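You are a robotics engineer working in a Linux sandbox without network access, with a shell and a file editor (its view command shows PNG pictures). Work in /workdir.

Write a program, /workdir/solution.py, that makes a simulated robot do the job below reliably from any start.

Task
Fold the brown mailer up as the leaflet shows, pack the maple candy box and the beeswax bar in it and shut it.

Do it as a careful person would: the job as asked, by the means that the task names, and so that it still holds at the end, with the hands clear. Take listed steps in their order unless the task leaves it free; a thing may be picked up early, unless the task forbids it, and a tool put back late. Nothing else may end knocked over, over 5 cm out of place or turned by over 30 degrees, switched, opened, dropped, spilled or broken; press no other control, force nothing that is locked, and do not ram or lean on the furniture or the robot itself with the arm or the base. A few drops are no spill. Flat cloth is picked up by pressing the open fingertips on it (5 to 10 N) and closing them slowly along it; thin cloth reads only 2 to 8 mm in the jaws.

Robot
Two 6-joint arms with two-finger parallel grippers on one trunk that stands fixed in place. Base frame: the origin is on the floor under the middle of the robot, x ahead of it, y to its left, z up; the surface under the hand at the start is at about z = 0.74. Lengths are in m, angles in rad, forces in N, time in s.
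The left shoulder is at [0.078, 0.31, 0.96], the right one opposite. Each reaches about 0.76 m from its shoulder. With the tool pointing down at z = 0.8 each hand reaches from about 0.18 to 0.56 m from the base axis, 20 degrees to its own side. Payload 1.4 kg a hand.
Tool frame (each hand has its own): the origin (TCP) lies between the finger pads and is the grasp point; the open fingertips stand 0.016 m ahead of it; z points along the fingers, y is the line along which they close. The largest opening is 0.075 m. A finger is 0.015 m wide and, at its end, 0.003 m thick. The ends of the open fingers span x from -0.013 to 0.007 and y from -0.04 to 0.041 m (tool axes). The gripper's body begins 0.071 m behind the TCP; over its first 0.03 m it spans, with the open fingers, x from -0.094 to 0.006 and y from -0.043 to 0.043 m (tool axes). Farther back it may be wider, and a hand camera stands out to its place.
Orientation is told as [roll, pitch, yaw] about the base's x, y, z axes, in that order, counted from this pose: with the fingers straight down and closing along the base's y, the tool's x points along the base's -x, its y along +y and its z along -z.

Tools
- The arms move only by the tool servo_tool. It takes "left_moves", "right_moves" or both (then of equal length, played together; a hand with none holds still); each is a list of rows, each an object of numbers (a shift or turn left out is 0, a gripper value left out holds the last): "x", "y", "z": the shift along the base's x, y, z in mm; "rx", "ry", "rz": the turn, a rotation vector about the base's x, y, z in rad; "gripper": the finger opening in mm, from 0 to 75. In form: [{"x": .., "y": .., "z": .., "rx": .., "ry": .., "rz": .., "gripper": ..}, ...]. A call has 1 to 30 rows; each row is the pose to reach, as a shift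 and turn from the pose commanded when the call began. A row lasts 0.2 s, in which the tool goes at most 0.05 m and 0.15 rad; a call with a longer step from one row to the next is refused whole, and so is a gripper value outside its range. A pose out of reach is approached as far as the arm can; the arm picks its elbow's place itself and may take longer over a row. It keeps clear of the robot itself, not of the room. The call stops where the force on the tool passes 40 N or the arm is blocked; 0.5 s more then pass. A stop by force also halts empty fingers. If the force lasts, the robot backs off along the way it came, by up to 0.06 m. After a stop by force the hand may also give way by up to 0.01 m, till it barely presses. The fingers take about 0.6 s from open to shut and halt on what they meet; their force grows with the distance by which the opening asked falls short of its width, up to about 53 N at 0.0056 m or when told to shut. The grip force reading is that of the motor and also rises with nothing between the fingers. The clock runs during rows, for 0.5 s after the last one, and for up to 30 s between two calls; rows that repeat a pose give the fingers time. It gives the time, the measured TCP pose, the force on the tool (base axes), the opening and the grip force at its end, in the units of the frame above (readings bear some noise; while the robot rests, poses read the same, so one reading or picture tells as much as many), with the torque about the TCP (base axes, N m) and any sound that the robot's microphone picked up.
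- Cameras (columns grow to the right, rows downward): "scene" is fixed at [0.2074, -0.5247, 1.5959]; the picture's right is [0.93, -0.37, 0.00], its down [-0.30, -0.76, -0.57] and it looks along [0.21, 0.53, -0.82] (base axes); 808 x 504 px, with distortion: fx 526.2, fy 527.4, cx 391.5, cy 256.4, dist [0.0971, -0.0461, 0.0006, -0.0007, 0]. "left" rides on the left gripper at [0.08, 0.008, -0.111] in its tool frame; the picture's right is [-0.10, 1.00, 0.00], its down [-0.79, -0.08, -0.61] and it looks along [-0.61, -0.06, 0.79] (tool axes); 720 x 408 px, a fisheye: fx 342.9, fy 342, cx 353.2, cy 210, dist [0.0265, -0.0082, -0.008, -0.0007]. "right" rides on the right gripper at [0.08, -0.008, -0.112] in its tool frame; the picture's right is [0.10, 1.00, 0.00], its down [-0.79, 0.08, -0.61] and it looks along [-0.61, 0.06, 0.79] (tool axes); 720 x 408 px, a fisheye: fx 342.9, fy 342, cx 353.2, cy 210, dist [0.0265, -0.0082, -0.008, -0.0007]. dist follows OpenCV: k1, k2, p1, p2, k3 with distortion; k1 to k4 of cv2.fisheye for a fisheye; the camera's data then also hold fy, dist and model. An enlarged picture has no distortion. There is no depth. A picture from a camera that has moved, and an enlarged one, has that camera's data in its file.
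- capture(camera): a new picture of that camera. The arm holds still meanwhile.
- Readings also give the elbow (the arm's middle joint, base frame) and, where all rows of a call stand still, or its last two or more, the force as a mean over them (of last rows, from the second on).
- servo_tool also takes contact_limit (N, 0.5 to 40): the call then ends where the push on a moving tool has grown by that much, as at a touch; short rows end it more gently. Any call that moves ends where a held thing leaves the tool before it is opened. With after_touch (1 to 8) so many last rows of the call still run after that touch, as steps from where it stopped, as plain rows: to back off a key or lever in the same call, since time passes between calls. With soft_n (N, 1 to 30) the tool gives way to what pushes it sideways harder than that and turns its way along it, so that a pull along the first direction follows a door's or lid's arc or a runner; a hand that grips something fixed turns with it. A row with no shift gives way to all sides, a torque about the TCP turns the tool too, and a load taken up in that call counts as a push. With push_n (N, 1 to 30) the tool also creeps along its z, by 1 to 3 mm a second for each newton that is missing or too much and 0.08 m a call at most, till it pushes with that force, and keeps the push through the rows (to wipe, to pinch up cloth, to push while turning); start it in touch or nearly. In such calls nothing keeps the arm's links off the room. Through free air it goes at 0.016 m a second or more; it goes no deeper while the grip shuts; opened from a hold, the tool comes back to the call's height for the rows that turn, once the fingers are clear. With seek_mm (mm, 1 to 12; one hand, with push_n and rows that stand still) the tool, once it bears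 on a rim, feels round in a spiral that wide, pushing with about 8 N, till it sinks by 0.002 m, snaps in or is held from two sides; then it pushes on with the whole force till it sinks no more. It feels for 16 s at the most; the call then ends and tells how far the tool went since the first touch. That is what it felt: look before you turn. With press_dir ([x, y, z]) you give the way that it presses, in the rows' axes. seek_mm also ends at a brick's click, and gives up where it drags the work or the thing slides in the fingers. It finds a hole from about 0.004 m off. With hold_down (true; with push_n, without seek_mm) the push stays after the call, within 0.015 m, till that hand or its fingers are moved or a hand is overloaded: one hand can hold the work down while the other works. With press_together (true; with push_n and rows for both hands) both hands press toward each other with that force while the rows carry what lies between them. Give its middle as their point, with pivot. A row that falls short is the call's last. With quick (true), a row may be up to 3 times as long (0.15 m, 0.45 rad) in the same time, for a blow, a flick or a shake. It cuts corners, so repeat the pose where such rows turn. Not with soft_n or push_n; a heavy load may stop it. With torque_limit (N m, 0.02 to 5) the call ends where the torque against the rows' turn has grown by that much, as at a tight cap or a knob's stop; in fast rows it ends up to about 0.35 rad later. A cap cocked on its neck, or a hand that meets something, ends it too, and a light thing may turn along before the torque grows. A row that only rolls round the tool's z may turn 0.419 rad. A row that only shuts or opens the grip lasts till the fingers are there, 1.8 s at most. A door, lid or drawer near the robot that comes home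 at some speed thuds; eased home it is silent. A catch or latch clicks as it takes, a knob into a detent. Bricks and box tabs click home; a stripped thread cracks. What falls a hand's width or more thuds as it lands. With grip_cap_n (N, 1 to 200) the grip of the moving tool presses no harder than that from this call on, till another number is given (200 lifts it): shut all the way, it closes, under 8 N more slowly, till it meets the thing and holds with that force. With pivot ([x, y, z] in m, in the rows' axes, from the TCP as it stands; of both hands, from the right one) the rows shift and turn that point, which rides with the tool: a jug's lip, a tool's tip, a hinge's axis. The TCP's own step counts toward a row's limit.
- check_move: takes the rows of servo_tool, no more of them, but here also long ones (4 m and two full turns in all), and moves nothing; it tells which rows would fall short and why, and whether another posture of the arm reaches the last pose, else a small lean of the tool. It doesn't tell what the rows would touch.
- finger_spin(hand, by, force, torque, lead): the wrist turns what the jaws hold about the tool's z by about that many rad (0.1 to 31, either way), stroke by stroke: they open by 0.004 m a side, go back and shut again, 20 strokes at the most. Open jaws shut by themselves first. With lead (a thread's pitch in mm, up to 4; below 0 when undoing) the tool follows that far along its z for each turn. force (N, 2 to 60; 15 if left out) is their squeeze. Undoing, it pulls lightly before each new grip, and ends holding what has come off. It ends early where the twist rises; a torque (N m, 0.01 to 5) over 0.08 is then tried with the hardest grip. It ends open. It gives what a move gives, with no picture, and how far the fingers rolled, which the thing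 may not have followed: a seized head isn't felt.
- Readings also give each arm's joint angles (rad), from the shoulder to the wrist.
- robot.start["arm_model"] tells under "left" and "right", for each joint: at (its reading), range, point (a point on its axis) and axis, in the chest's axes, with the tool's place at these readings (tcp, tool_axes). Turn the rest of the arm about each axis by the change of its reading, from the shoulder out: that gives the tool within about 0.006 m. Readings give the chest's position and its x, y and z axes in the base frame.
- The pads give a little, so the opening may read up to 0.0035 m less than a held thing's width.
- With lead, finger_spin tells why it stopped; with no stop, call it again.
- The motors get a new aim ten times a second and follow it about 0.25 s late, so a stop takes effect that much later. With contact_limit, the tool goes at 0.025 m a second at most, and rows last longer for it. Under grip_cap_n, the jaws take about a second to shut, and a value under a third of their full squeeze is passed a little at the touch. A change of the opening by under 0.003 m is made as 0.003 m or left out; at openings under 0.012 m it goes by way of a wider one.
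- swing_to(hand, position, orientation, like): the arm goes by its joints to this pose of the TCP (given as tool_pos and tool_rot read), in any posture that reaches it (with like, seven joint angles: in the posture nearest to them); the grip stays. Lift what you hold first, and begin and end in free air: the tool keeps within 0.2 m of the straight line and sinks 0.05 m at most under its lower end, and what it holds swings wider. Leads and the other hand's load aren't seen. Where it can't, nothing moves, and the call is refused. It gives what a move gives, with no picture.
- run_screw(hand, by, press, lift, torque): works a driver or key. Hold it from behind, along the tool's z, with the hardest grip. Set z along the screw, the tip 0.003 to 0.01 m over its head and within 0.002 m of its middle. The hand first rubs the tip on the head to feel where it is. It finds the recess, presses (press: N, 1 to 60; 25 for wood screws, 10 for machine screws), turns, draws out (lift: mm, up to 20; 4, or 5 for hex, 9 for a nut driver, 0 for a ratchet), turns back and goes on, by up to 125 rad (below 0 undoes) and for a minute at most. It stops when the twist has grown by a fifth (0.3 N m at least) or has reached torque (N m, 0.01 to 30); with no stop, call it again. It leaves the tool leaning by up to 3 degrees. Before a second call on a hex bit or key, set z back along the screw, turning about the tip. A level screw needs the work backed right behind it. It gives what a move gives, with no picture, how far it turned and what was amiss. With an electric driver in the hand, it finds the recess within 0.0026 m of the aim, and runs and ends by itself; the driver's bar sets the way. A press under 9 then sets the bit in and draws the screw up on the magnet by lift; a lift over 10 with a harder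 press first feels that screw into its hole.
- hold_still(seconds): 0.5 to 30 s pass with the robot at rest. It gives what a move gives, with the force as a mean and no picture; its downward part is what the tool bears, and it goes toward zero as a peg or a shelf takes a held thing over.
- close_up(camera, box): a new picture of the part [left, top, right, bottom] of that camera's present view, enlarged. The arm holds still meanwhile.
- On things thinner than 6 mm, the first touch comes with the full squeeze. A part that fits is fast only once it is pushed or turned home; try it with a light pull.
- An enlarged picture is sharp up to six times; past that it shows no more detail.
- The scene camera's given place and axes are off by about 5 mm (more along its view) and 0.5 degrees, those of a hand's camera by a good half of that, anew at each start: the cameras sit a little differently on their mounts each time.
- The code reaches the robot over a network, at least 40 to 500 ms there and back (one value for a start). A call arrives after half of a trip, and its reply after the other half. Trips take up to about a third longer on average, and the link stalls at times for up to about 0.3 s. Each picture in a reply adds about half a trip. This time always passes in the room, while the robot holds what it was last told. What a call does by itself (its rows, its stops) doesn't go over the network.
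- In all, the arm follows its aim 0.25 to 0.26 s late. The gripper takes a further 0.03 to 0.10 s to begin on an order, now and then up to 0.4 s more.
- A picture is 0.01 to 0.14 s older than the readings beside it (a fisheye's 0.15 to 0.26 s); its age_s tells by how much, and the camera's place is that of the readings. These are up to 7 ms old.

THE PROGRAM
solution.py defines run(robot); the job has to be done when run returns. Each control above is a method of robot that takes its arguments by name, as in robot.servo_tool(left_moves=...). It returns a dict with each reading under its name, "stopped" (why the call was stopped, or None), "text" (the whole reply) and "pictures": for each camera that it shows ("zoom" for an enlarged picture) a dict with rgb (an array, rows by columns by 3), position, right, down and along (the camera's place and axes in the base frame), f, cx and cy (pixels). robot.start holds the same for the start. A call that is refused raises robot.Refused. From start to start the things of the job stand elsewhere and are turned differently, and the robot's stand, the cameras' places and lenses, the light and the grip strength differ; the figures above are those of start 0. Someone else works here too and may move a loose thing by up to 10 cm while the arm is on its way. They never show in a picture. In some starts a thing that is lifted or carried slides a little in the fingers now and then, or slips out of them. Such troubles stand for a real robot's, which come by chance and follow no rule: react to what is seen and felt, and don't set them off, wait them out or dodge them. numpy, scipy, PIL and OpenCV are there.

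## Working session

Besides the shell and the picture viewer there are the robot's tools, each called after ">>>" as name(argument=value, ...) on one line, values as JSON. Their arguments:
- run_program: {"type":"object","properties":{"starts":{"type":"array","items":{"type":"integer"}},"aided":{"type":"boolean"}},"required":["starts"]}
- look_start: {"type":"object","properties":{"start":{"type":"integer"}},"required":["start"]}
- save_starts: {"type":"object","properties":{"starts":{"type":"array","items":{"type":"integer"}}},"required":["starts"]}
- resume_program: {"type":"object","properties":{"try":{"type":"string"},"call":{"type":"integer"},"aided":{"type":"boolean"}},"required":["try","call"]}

Start 0 reads:
time: 0.0
left_tool_pos: [0.3536, 0.4842, 0.9532]
left_tool_rot: [0.012, -0.003, 0.009]
left_wrist_force: [-0.7, 0.0, 0.3]
left_ft_torque: [-0.02, 0.0, -0.02]
left_finger_gap: 0.0751
left_gripper_force: 0.0
left_joint angles: [-0.496, 0.431, 0.0, 1.405, 1.295, 1.58, -0.487]
left_elbow: [0.1751, 0.3619, 1.2001]
right_tool_pos: [0.2987, -0.1473, 0.9738]
right_tool_rot: [0.009, 0.003, 0.007]
right_wrist_force: [0.4, -1.2, 0.2]
right_ft_torque: [0.02, -0.02, -0.02]
right_finger_gap: 0.0751
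right_gripper_force: 0.0
right_joint angles: [0.49, 0.188, 0.0, 1.646, 1.307, 1.56, 0.483]
right_elbow: [0.1211, -0.267, 1.219]
chest position: [-0.0001, 0.0, 0.9601]
chest axes: [[1.0, -0.0002, 0.0], [0.0002, 1.0, 0.0], [0.0, 0.0, 1.0]]
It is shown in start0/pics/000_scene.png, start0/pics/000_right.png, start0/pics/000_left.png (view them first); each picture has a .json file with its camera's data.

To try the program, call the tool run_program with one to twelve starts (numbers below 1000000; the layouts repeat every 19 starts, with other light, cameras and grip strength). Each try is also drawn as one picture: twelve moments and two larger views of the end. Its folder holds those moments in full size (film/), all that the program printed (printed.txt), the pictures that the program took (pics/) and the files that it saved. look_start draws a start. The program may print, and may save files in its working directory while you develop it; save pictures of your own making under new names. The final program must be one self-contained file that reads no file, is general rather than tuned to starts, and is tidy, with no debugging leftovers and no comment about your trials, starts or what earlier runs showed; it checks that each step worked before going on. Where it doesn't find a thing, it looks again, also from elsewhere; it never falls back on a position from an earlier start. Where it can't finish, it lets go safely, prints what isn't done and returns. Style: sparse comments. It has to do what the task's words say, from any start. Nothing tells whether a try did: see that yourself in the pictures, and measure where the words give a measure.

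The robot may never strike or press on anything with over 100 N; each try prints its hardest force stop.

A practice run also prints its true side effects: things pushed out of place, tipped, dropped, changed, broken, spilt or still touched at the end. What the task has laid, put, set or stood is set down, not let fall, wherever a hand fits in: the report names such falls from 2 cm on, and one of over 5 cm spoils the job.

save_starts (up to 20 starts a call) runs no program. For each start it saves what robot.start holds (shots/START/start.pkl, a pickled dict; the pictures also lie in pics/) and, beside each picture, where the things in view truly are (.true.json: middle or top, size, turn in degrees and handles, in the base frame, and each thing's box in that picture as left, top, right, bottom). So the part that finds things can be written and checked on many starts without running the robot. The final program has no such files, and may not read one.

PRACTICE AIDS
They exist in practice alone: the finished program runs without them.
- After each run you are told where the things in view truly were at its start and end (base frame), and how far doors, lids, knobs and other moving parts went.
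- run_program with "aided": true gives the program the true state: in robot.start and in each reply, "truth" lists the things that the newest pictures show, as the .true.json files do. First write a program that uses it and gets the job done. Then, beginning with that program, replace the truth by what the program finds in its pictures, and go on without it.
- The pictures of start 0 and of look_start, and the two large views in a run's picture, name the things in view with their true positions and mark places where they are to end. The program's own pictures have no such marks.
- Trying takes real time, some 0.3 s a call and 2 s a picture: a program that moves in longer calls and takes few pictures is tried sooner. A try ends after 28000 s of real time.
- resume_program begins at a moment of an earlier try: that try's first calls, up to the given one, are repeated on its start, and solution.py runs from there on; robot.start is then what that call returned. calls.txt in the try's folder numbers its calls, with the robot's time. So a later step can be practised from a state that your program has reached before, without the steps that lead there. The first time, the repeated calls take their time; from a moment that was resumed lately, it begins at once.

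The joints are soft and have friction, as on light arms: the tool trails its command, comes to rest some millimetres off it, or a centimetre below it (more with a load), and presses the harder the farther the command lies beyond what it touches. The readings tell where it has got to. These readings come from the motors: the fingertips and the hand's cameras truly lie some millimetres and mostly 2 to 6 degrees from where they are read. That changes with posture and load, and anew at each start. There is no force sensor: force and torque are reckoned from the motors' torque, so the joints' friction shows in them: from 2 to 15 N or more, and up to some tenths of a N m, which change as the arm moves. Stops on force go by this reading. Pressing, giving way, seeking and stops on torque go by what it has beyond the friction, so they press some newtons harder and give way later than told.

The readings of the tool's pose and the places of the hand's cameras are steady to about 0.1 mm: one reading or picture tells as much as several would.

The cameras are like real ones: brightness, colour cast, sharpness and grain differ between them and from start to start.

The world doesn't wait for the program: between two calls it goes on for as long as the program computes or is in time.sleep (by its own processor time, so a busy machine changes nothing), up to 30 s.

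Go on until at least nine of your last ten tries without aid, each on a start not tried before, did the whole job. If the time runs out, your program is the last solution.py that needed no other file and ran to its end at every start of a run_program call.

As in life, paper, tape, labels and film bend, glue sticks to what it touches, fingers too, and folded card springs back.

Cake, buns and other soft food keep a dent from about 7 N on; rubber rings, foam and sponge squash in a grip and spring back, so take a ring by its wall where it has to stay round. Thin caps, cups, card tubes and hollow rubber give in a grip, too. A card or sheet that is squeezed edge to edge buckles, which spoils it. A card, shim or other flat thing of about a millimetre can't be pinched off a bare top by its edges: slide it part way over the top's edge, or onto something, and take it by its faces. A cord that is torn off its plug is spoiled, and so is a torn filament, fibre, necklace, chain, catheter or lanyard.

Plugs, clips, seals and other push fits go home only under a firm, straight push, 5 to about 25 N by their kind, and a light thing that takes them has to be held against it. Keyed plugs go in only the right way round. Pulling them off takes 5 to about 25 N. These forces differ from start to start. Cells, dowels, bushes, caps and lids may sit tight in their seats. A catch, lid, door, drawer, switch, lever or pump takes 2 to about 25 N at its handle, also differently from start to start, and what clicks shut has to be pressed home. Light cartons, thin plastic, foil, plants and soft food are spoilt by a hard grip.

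```bash
cd /workdir && ls -laR . | head -50 && cat start0/pics/*.json; nproc; free -g; python3 -c "import cv2, scipy, numpy; print(cv2.__version__, scipy.__version__, numpy.__version__)"; pip list 2>/dev/null
```

```text
.:
total 16
drwxr-xr-x  4 agent agent 4096 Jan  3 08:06 .
drwxr-xr-x 22 root  root  4096 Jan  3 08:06 ..
drwxr-xr-x  2 agent agent 4096 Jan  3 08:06 pics
drwxr-xr-x  3 agent agent 4096 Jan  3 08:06 start0

./pics:
total 8
drwxr-xr-x 2 agent agent 4096 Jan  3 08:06 .
drwxr-xr-x 4 agent agent 4096 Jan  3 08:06 ..

./start0:
total 12
drwxr-xr-x 3 agent agent 4096 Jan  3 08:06 .
drwxr-xr-x 4 agent agent 4096 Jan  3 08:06 ..
drwxr-xr-x 2 agent agent 4096 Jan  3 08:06 pics

./start0/pics:
total 1412
drwxr-xr-x 2 agent agent   4096 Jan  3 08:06 .
drwxr-xr-x 3 agent agent   4096 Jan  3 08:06 ..
-rw-r--r-- 1 agent agent    272 Jan  1  1970 000_left.json
-rw-r--r-- 1 agent agent 433667 Jan  1  1970 000_left.png
-rw-r--r-- 1 agent agent    276 Jan  1  1970 000_right.json
-rw-r--r-- 1 agent agent 448864 Jan  1  1970 000_right.png
-rw-r--r-- 1 agent agent    276 Jan  1  1970 000_scene.json
-rw-r--r-- 1 agent agent 540236 Jan  1  1970 000_scene.png
{"position": [0.2719, 0.49, 1.0647], "right": [0.088, 0.996, 0.0135], "down": [0.7841, -0.0775, 0.6157], "along": [0.6144, -0.0436, -0.7879], "f": 342.9, "cx": 353.2, "cy": 210.0, "fy": 342.0, "dist": [0.0265, -0.0082, -0.008, -0.0007], "model": "fisheye", "age_s": 0.217}{"position": [0.2194, -0.1568, 1.0857], "right": [-0.1042, 0.9945, 0.0093], "down": [0.7876, 0.0767, 0.6114], "along": [0.6073, 0.0711, -0.7913], "f": 342.9, "cx": 353.2, "cy": 210.0, "fy": 342.0, "dist": [0.0265, -0.0082, -0.008, -0.0007], "model": "fisheye", "age_s": 0.223}{"position": [0.2074, -0.5247, 1.5959], "right": [0.929, -0.3702, 0.0], "down": [-0.3038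, -0.7623, -0.5716], "along": [0.2116, 0.531, -0.8206], "f": 526.2, "cx": 391.5, "cy": 256.4, "fy": 527.4, "dist": [0.0971, -0.0461, 0.0006, -0.0007, 0], "model": "radial", "age_s": 0.053}2
               total        used        free      shared  buff/cache   available
Mem:               3           0           3           0           0           3
Swap:              0           0           0
4.12.0 1.16.1 2.3.5
```

View /workdir/start0/pics/000_scene.png

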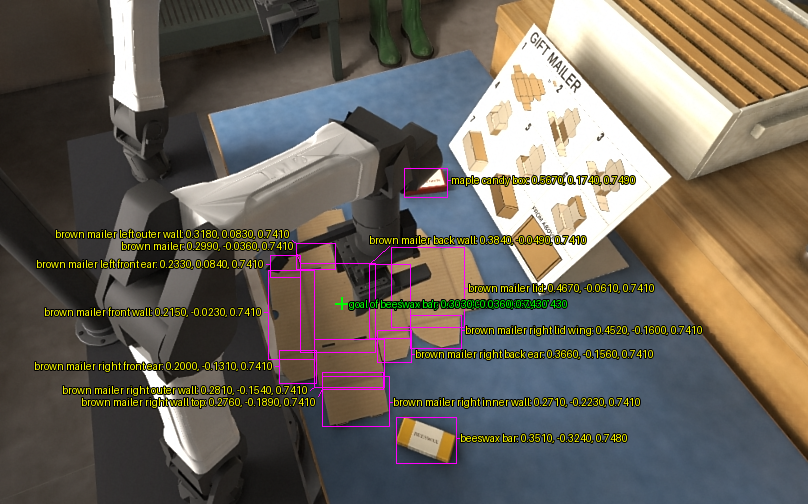

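View /workdir/start0/pics/000_right.png

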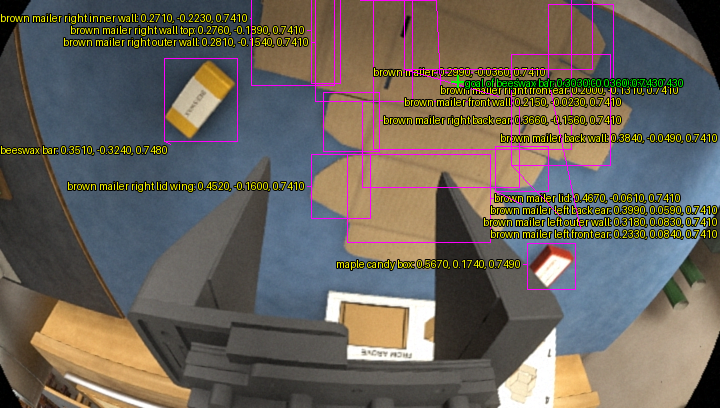

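View /workdir/start0/pics/000_left.png

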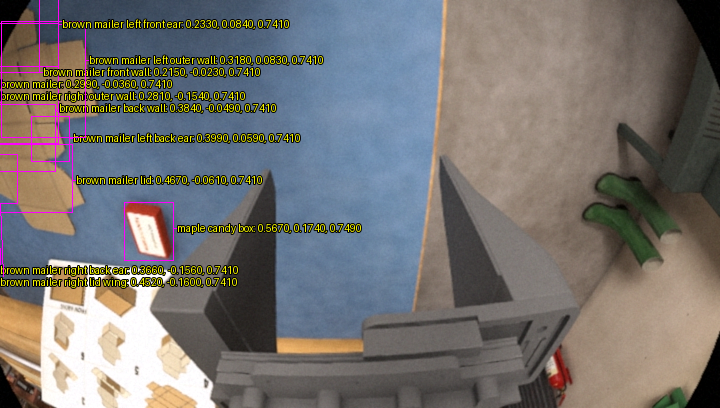

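>>> save_starts(starts=[0,1,2,3,4,5,6,7,8,9,10,11,12,13,14,15,16,17,18])

```text
shots/0: start.pkl, pics/000_scene.true.json, pics/000_right.true.json, pics/000_left.true.json
shots/1: start.pkl, pics/000_scene.true.json, pics/000_right.true.json, pics/000_left.true.json
shots/2: start.pkl, pics/000_scene.true.json, pics/000_right.true.json, pics/000_left.true.json
shots/3: start.pkl, pics/000_scene.true.json, pics/000_right.true.json, pics/000_left.true.json
shots/4: start.pkl, pics/000_scene.true.json, pics/000_right.true.json, pics/000_left.true.json
shots/5: start.pkl, pics/000_scene.true.json, pics/000_right.true.json, pics/000_left.true.json
shots/6: start.pkl, pics/000_scene.true.json, pics/000_right.true.json, pics/000_left.true.json
shots/7: start.pkl, pics/000_scene.true.json, pics/000_right.true.json, pics/000_left.true.json
shots/8: start.pkl, pics/000_scene.true.json, pics/000_right.true.json, pics/000_left.true.json
shots/9: start.pkl, pics/000_scene.true.json, pics/000_right.true.json, pics/000_left.true.json
shots/10: start.pkl, pics/000_scene.true.json, pics/000_right.true.json, pics/000_left.true.json
shots/11: start.pkl, pics/000_scene.true.json, pics/000_right.true.json, pics/000_left.true.json
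shots/12: start.pkl, pics/000_scene.true.json, pics/000_right.true.json, pics/000_left.true.json
shots/13: start.pkl, pics/000_scene.true.json, pics/000_right.true.json, pics/000_left.true.json
shots/14: start.pkl, pics/000_scene.true.json, pics/000_right.true.json, pics/000_left.true.json
shots/15: start.pkl, pics/000_scene.true.json, pics/000_right.true.json, pics/000_left.true.json
shots/16: start.pkl, pics/000_scene.true.json, pics/000_right.true.json, pics/000_left.true.json
shots/17: start.pkl, pics/000_scene.true.json, pics/000_right.true.json, pics/000_left.true.json
shots/18: start.pkl, pics/000_scene.true.json, pics/000_right.true.json, pics/000_left.true.json
```

```bash
cd /workdir && ls shots/0 shots/0/pics && python3 -c "
import pickle, json
d=pickle.load(open('shots/0/start.pkl','rb'))
for k,v in d.items():
    if k!='pictures': print(k,':',v)
for k,v in d['pictures'].items():
    print(k,{a:b for a,b in v.items() if a!='rgb'})
"; cat shots/0/pics/000_scene.true.json; echo; cat shots/0/pics/000_right.true.json
```

```text
shots/0:
pics
start.pkl

shots/0/pics:
000_left.json
000_left.png
000_left.true.json
000_right.json
000_right.png
000_right.true.json
000_scene.json
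000_scene.png
000_scene.true.json
stopped : None
text : time: 0.0
left_tool_pos: [0.3536, 0.4842, 0.9532]
left_tool_rot: [0.012, -0.003, 0.009]
left_wrist_force: [-0.7, 0.0, 0.3]
left_ft_torque: [-0.02, 0.0, -0.02]
left_finger_gap: 0.0751
left_gripper_force: 0.0
left_joint angles: [-0.496, 0.431, 0.0, 1.405, 1.295, 1.58, -0.487]
left_elbow: [0.1751, 0.3619, 1.2001]
right_tool_pos: [0.2987, -0.1473, 0.9738]
right_tool_rot: [0.009, 0.003, 0.007]
right_wrist_force: [0.4, -1.2, 0.2]
right_ft_torque: [0.02, -0.02, -0.02]
right_finger_gap: 0.0751
right_gripper_force: 0.0
right_joint angles: [0.49, 0.188, 0.0, 1.646, 1.307, 1.56, 0.483]
right_elbow: [0.1211, -0.267, 1.219]
chest position: [-0.0001, 0.0, 0.9601]
chest axes: [[1.0, -0.0002, 0.0], [0.0002, 1.0, 0.0], [0.0, 0.0, 1.0]]
time : 0.0
left_tool_pos : [0.3536, 0.4842, 0.9532]
left_tool_rot : [0.012, -0.003, 0.009]
left_wrist_force : [-0.7, 0.0, 0.3]
left_ft_torque : [-0.02, 0.0, -0.02]
left_finger_gap : 0.0751
left_gripper_force : 0.0
left_joint angles : [-0.496, 0.431, 0.0, 1.405, 1.295, 1.58, -0.487]
left_elbow : [0.1751, 0.3619, 1.2001]
right_tool_pos : [0.2987, -0.1473, 0.9738]
right_tool_rot : [0.009, 0.003, 0.007]
right_wrist_force : [0.4, -1.2, 0.2]
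right_ft_torque : [0.02, -0.02, -0.02]
right_finger_gap : 0.0751
right_gripper_force : 0.0
right_joint angles : [0.49, 0.188, 0.0, 1.646, 1.307, 1.56, 0.483]
right_elbow : [0.1211, -0.267, 1.219]
chest position : [-0.0001, 0.0, 0.9601]
chest axes : [[1.0, -0.0002, 0.0], [0.0002, 1.0, 0.0], [0.0, 0.0, 1.0]]
arm_model : {'left': {'at': [-0.49637, 0.4311, 0.0, 1.40516, 1.29538, 1.58022, -0.48712], 'range': [[-2.58309, 3.01942], [-1.53589, 2.05949], [0.0, 0.0], [0.03491, 3.05433], [-1.53589, 1.53589], [0.03491, 3.10669], [-2.05949, 2.05949]], 'point': [[0.06, 0.3, -0.0409], [0.0776, 0.3095, 0.0], [0.0776, 0.3095, 0.0], [0.1746, 0.3621, 0.2398], [0.3963, 0.4822, 0.2334], [0.4317, 0.5013, 0.1598], [0.3971, 0.483, 0.1241]], 'axis': [[0.0, 0.0, -1.0], [-0.4763, 0.8793, 0.0], [0.0, 0.0, 0.0], [-0.4763, 0.8793, 0.0], [-0.4763, 0.8793, 0.0], [0.8792, 0.4763, 0.0099], [-0.0042, -0.0131, 0.9999]], 'slides': [False, False, False, False, False, False, False], 'tcp': [0.3537, 0.4843, -0.007], 'tool_axes': [[-0.9999, -0.0094, -0.0043], [-0.0095, 0.9999, 0.013], [0.0042, 0.0131, -0.9999]]}, 'right': {'at': [0.49079, 0.18762, 0.0, 1.64497, 1.3076, 1.56085, 0.48398], 'range': [[-2.58309, 3.01942], [-1.53589, 2.05949], [0.0, 0.0], [0.03491, 3.05433], [-1.53589, 1.53589], [0.03491, 3.10669], [-2.05949, 2.05949]], 'point': [[0.06, -0.3, -0.0409], [0.0776, -0.2906, 0.0], [0.0776, -0.2906, 0.0], [0.1211, -0.2673, 0.2594], [0.3435, -0.1485, 0.2539], [0.3784, -0.1298, 0.1799], [0.3434, -0.1481, 0.1446]], 'axis': [[0.0, 0.0, 1.0], [-0.4714, 0.8819, 0.0], [0.0, 0.0, 0.0], [-0.4714, 0.8819, 0.0], [-0.4714, 0.8819, 0.0], [-0.8819, -0.4714, -0.0012], [-0.0037, 0.0094, -1.0]], 'slides': [False, False, False, False, False, False, False], 'tcp': [0.299, -0.1472, 0.0137], 'tool_axes': [[-1.0, -0.0068, 0.0036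], [-0.0068, 0.9999, 0.0094], [-0.0037, 0.0094, -1.0]]}}
scene {'position': array([ 0.2074, -0.5247,  1.5959]), 'right': array([ 0.929 , -0.3702,  0.    ]), 'down': array([-0.3038, -0.7623, -0.5716]), 'along': array([ 0.2116,  0.531 , -0.8206]), 'f': 526.2, 'cx': 391.5, 'cy': 256.4, 'fy': 527.4, 'dist': array([ 0.0971, -0.0461,  0.0006, -0.0007,  0.    ]), 'model': 'radial', 'age_s': 0.053}
right {'position': array([ 0.2194, -0.1568,  1.0857]), 'right': array([-0.1042,  0.9945,  0.0093]), 'down': array([0.7876, 0.0767, 0.6114]), 'along': array([ 0.6073,  0.0711, -0.7913]), 'f': 342.9, 'cx': 353.2, 'cy': 210.0, 'fy': 342.0, 'dist': array([ 0.0265, -0.0082, -0.008 , -0.0007]), 'model': 'fisheye', 'age_s': 0.223}
left {'position': array([0.2719, 0.49  , 1.0647]), 'right': array([0.088 , 0.996 , 0.0135]), 'down': array([ 0.7841, -0.0775,  0.6157]), 'along': array([ 0.6144, -0.0436, -0.7879]), 'f': 342.9, 'cx': 353.2, 'cy': 210.0, 'fy': 342.0, 'dist': array([ 0.0265, -0.0082, -0.008 , -0.0007]), 'model': 'fisheye', 'age_s': 0.217}
{"time_s": 0.0, "things": [{"name": "brown mailer", "centre": [0.299, -0.036, 0.741], "size": [0.176, 0.108, 0.003], "yaw": -99.0, "tilt": 0, "foot_top_z": [0.74, 0.743], "box": [300, 263, 375, 352]}, {"name": "maple candy box", "centre": [0.567, 0.174, 0.749], "size": [0.092, 0.054, 0.018], "yaw": 167.0, "tilt": 0, "foot_top_z": [0.74, 0.758], "box": [404, 168, 447, 197]}, {"name": "brown mailer inside", "top": [0.303, -0.036, 0.743], "size": [0.132, 0.081], "yaw": -99.0}, {"name": "beeswax bar", "centre": [0.351, -0.324, 0.748], "size": [0.086, 0.04, 0.017], "yaw": -42.0, "tilt": 0, "foot_top_z": [0.74, 0.757], "box": [396, 417, 456, 463]}, {"name": "brown mailer right outer wall", "centre": [0.281, -0.154, 0.741], "moves": "turns", "axis": [-0.99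, 0.15, 0.0], "pivot": [0.286, -0.123, 0.741], "now": -0.0, "shut_open": [90.0, 0.0], "box": [314, 339, 384, 387]}, {"name": "brown mailer right wall top", "centre": [0.276, -0.189, 0.741], "moves": "turns", "axis": [-0.99, 0.15, 0.0], "pivot": [0.277, -0.185, 0.741], "now": 0.0, "shut_open": [90.0, 0.0], "box": [322, 372, 383, 389]}, {"name": "brown mailer right back ear", "centre": [0.366, -0.156, 0.741], "handles": [[0.36, -0.173, 0.741]], "moves": "turns", "axis": [-0.99, 0.15, 0.0], "pivot": [0.372, -0.133, 0.741], "now": 0.0, "shut_open": [90.0, 0.0], "box": [377, 330, 411, 362]}, {"name": "brown mailer right inner wall", "centre": [0.271, -0.223, 0.741], "handles": [[0.267, -0.246, 0.741]], "moves": "turns", "axis": [-0.99, 0.15, 0.0], "pivot": [0.276, -0.192, 0.741], "now": 0.0, "shut_open": [90.0, 0.0], "box": [322, 376, 389, 426]}, {"name": "brown mailer right front ear", "centre": [0.2, -0.131, 0.741], "handles": [[0.201, -0.149, 0.741]], "moves": "turns", "axis": [-0.99, 0.15, 0.0], "pivot": [0.201, -0.107, 0.741], "now": -0.0, "shut_open": [90.0, 0.0], "box": [279, 350, 316, 383]}, {"name": "brown mailer back wall", "centre": [0.384, -0.049, 0.741], "moves": "turns", "axis": [-0.15, -0.99, 0.0], "pivot": [0.353, -0.044, 0.741], "now": -0.0, "shut_open": [90.0, 0.0], "box": [369, 264, 410, 338]}, {"name": "brown mailer right lid wing", "centre": [0.452, -0.16, 0.741], "handles": [[0.459, -0.185, 0.741]], "moves": "turns", "axis": [-0.99, 0.15, 0.0], "pivot": [0.454, -0.137, 0.741], "now": 0.0, "shut_open": [90.0, 0.0], "box": [410, 315, 461, 348]}, {"name": "brown mailer front wall", "centre": [0.215, -0.023, 0.741], "moves": "turns", "axis": [0.15, 0.99, 0.0], "pivot": [0.246, -0.028, 0.741], "now": 0.0, "shut_open": [90.0, 0.0], "box": [268, 270, 314, 359]},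 {"name": "brown mailer lid", "centre": [0.467, -0.061, 0.741], "moves": "turns", "axis": [-0.15, -0.99, 0.0], "pivot": [0.415, -0.053, 0.741], "now": -0.0, "shut_open": [90.0, 0.0], "box": [391, 247, 464, 327]}, {"name": "brown mailer left back ear", "centre": [0.399, 0.059, 0.741], "handles": [[0.398, 0.078, 0.741]], "moves": "turns", "axis": [0.99, -0.15, 0.0], "pivot": [0.397, 0.035, 0.741], "now": 0.0, "shut_open": [90.0, 0.0]}, {"name": "brown mailer left outer wall", "centre": [0.318, 0.083, 0.741], "moves": "turns", "axis": [0.99, -0.15, 0.0], "pivot": [0.313, 0.052, 0.741], "now": -0.0, "shut_open": [90.0, 0.0], "box": [296, 243, 335, 269]}, {"name": "brown mailer left front ear", "centre": [0.233, 0.084, 0.741], "handles": [[0.239, 0.102, 0.741]], "moves": "turns", "axis": [0.99, -0.15, 0.0], "pivot": [0.227, 0.061, 0.741], "now": -0.0, "shut_open": [90.0, 0.0], "box": [270, 255, 300, 277]}]}
{"time_s": 0.0, "things": [{"name": "brown mailer", "centre": [0.299, -0.036, 0.741], "size": [0.176, 0.108, 0.003], "yaw": -99.0, "tilt": 0, "foot_top_z": [0.74, 0.743], "box": [373, -3, 571, 149]}, {"name": "maple candy box", "centre": [0.567, 0.174, 0.749], "size": [0.092, 0.054, 0.018], "yaw": 167.0, "tilt": 0, "foot_top_z": [0.74, 0.758], "box": [527, 243, 575, 289]}, {"name": "brown mailer inside", "top": [0.303, -0.036, 0.743], "size": [0.132, 0.081], "yaw": -99.0}, {"name": "beeswax bar", "centre": [0.351, -0.324, 0.748], "size": [0.086, 0.04, 0.017], "yaw": -42.0, "tilt": 0, "foot_top_z": [0.74, 0.757], "box": [164, 58, 237, 141]}, {"name": "brown mailer right outer wall", "centre": [0.281, -0.154, 0.741], "moves": "turns", "axis": [-0.99, 0.15, 0.0], "pivot": [0.286, -0.123, 0.741], "now": -0.0, "shut_open": [90.0, 0.0], "box": [315, -18, 412, 101]}, {"name": "brown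 mailer right wall top", "centre": [0.276, -0.189, 0.741], "moves": "turns", "axis": [-0.99, 0.15, 0.0], "pivot": [0.277, -0.185, 0.741], "now": 0.0, "shut_open": [90.0, 0.0], "box": [311, -16, 340, 83]}, {"name": "brown mailer right back ear", "centre": [0.366, -0.156, 0.741], "handles": [[0.36, -0.173, 0.741]], "moves": "turns", "axis": [-0.99, 0.15, 0.0], "pivot": [0.372, -0.133, 0.741], "now": 0.0, "shut_open": [90.0, 0.0], "box": [323, 92, 379, 151]}, {"name": "brown mailer right inner wall", "centre": [0.271, -0.223, 0.741], "handles": [[0.267, -0.246, 0.741]], "moves": "turns", "axis": [-0.99, 0.15, 0.0], "pivot": [0.276, -0.192, 0.741], "now": 0.0, "shut_open": [90.0, 0.0], "box": [251, -28, 334, 85]}, {"name": "brown mailer right front ear", "centre": [0.2, -0.131, 0.741], "handles": [[0.201, -0.149, 0.741]], "moves": "turns", "axis": [-0.99, 0.15, 0.0], "pivot": [0.201, -0.107, 0.741], "now": -0.0, "shut_open": [90.0, 0.0], "box": [360, -66, 436, 0]}, {"name": "brown mailer back wall", "centre": [0.384, -0.049, 0.741], "moves": "turns", "axis": [-0.15, -0.99, 0.0], "pivot": [0.353, -0.044, 0.741], "now": -0.0, "shut_open": [90.0, 0.0], "box": [362, 101, 519, 187]}, {"name": "brown mailer right lid wing", "centre": [0.452, -0.16, 0.741], "handles": [[0.459, -0.185, 0.741]], "moves": "turns", "axis": [-0.99, 0.15, 0.0], "pivot": [0.454, -0.137, 0.741], "now": 0.0, "shut_open": [90.0, 0.0], "box": [311, 154, 370, 218]}, {"name": "brown mailer front wall", "centre": [0.215, -0.023, 0.741], "moves": "turns", "axis": [0.15, 0.99, 0.0], "pivot": [0.246, -0.028, 0.741], "now": 0.0, "shut_open": [90.0, 0.0], "box": [404, -62, 592, 69]}, {"name": "brown mailer lid", "centre": [0.467, -0.061, 0.741], "moves": "turns", "axis": [-0.15, -0.99, 0.0], "pivot": [0.415, -0.053,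 0.741], "now": -0.0, "shut_open": [90.0, 0.0], "box": [347, 154, 490, 242]}, {"name": "brown mailer left back ear", "centre": [0.399, 0.059, 0.741], "handles": [[0.398, 0.078, 0.741]], "moves": "turns", "axis": [0.99, -0.15, 0.0], "pivot": [0.397, 0.035, 0.741], "now": 0.0, "shut_open": [90.0, 0.0], "box": [495, 146, 548, 191]}, {"name": "brown mailer left outer wall", "centre": [0.318, 0.083, 0.741], "moves": "turns", "axis": [0.99, -0.15, 0.0], "pivot": [0.313, 0.052, 0.741], "now": -0.0, "shut_open": [90.0, 0.0], "box": [511, 54, 610, 165]}, {"name": "brown mailer left front ear", "centre": [0.233, 0.084, 0.741], "handles": [[0.239, 0.102, 0.741]], "moves": "turns", "axis": [0.99, -0.15, 0.0], "pivot": [0.227, 0.061, 0.741], "now": -0.0, "shut_open": [90.0, 0.0], "box": [548, 4, 613, 80]}]}
```

```bash
cd /workdir && mkdir -p dev && python3 -c "
from PIL import Image
for g in range(4):
    W=Image.new('RGB',(808*2,504*3))
    for i in range(6):
        s=g*6+i
        if s<19:
            im=Image.open(f'shots/{s}/pics/000_scene.png'); print(im.size)
            W.paste(im,((i%2)*808,(i//2)*504))
    W.save(f'dev/m{g}.png')
"
```

```text
(808, 504)
(808, 504)
(808, 504)
(808, 504)
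(808, 504)
(808, 504)
(808, 504)
(808, 504)
(808, 504)
(808, 504)
(808, 504)
(808, 504)
(808, 504)
(808, 504)
(808, 504)
(808, 504)
(808, 504)
(808, 504)
(808, 504)
```

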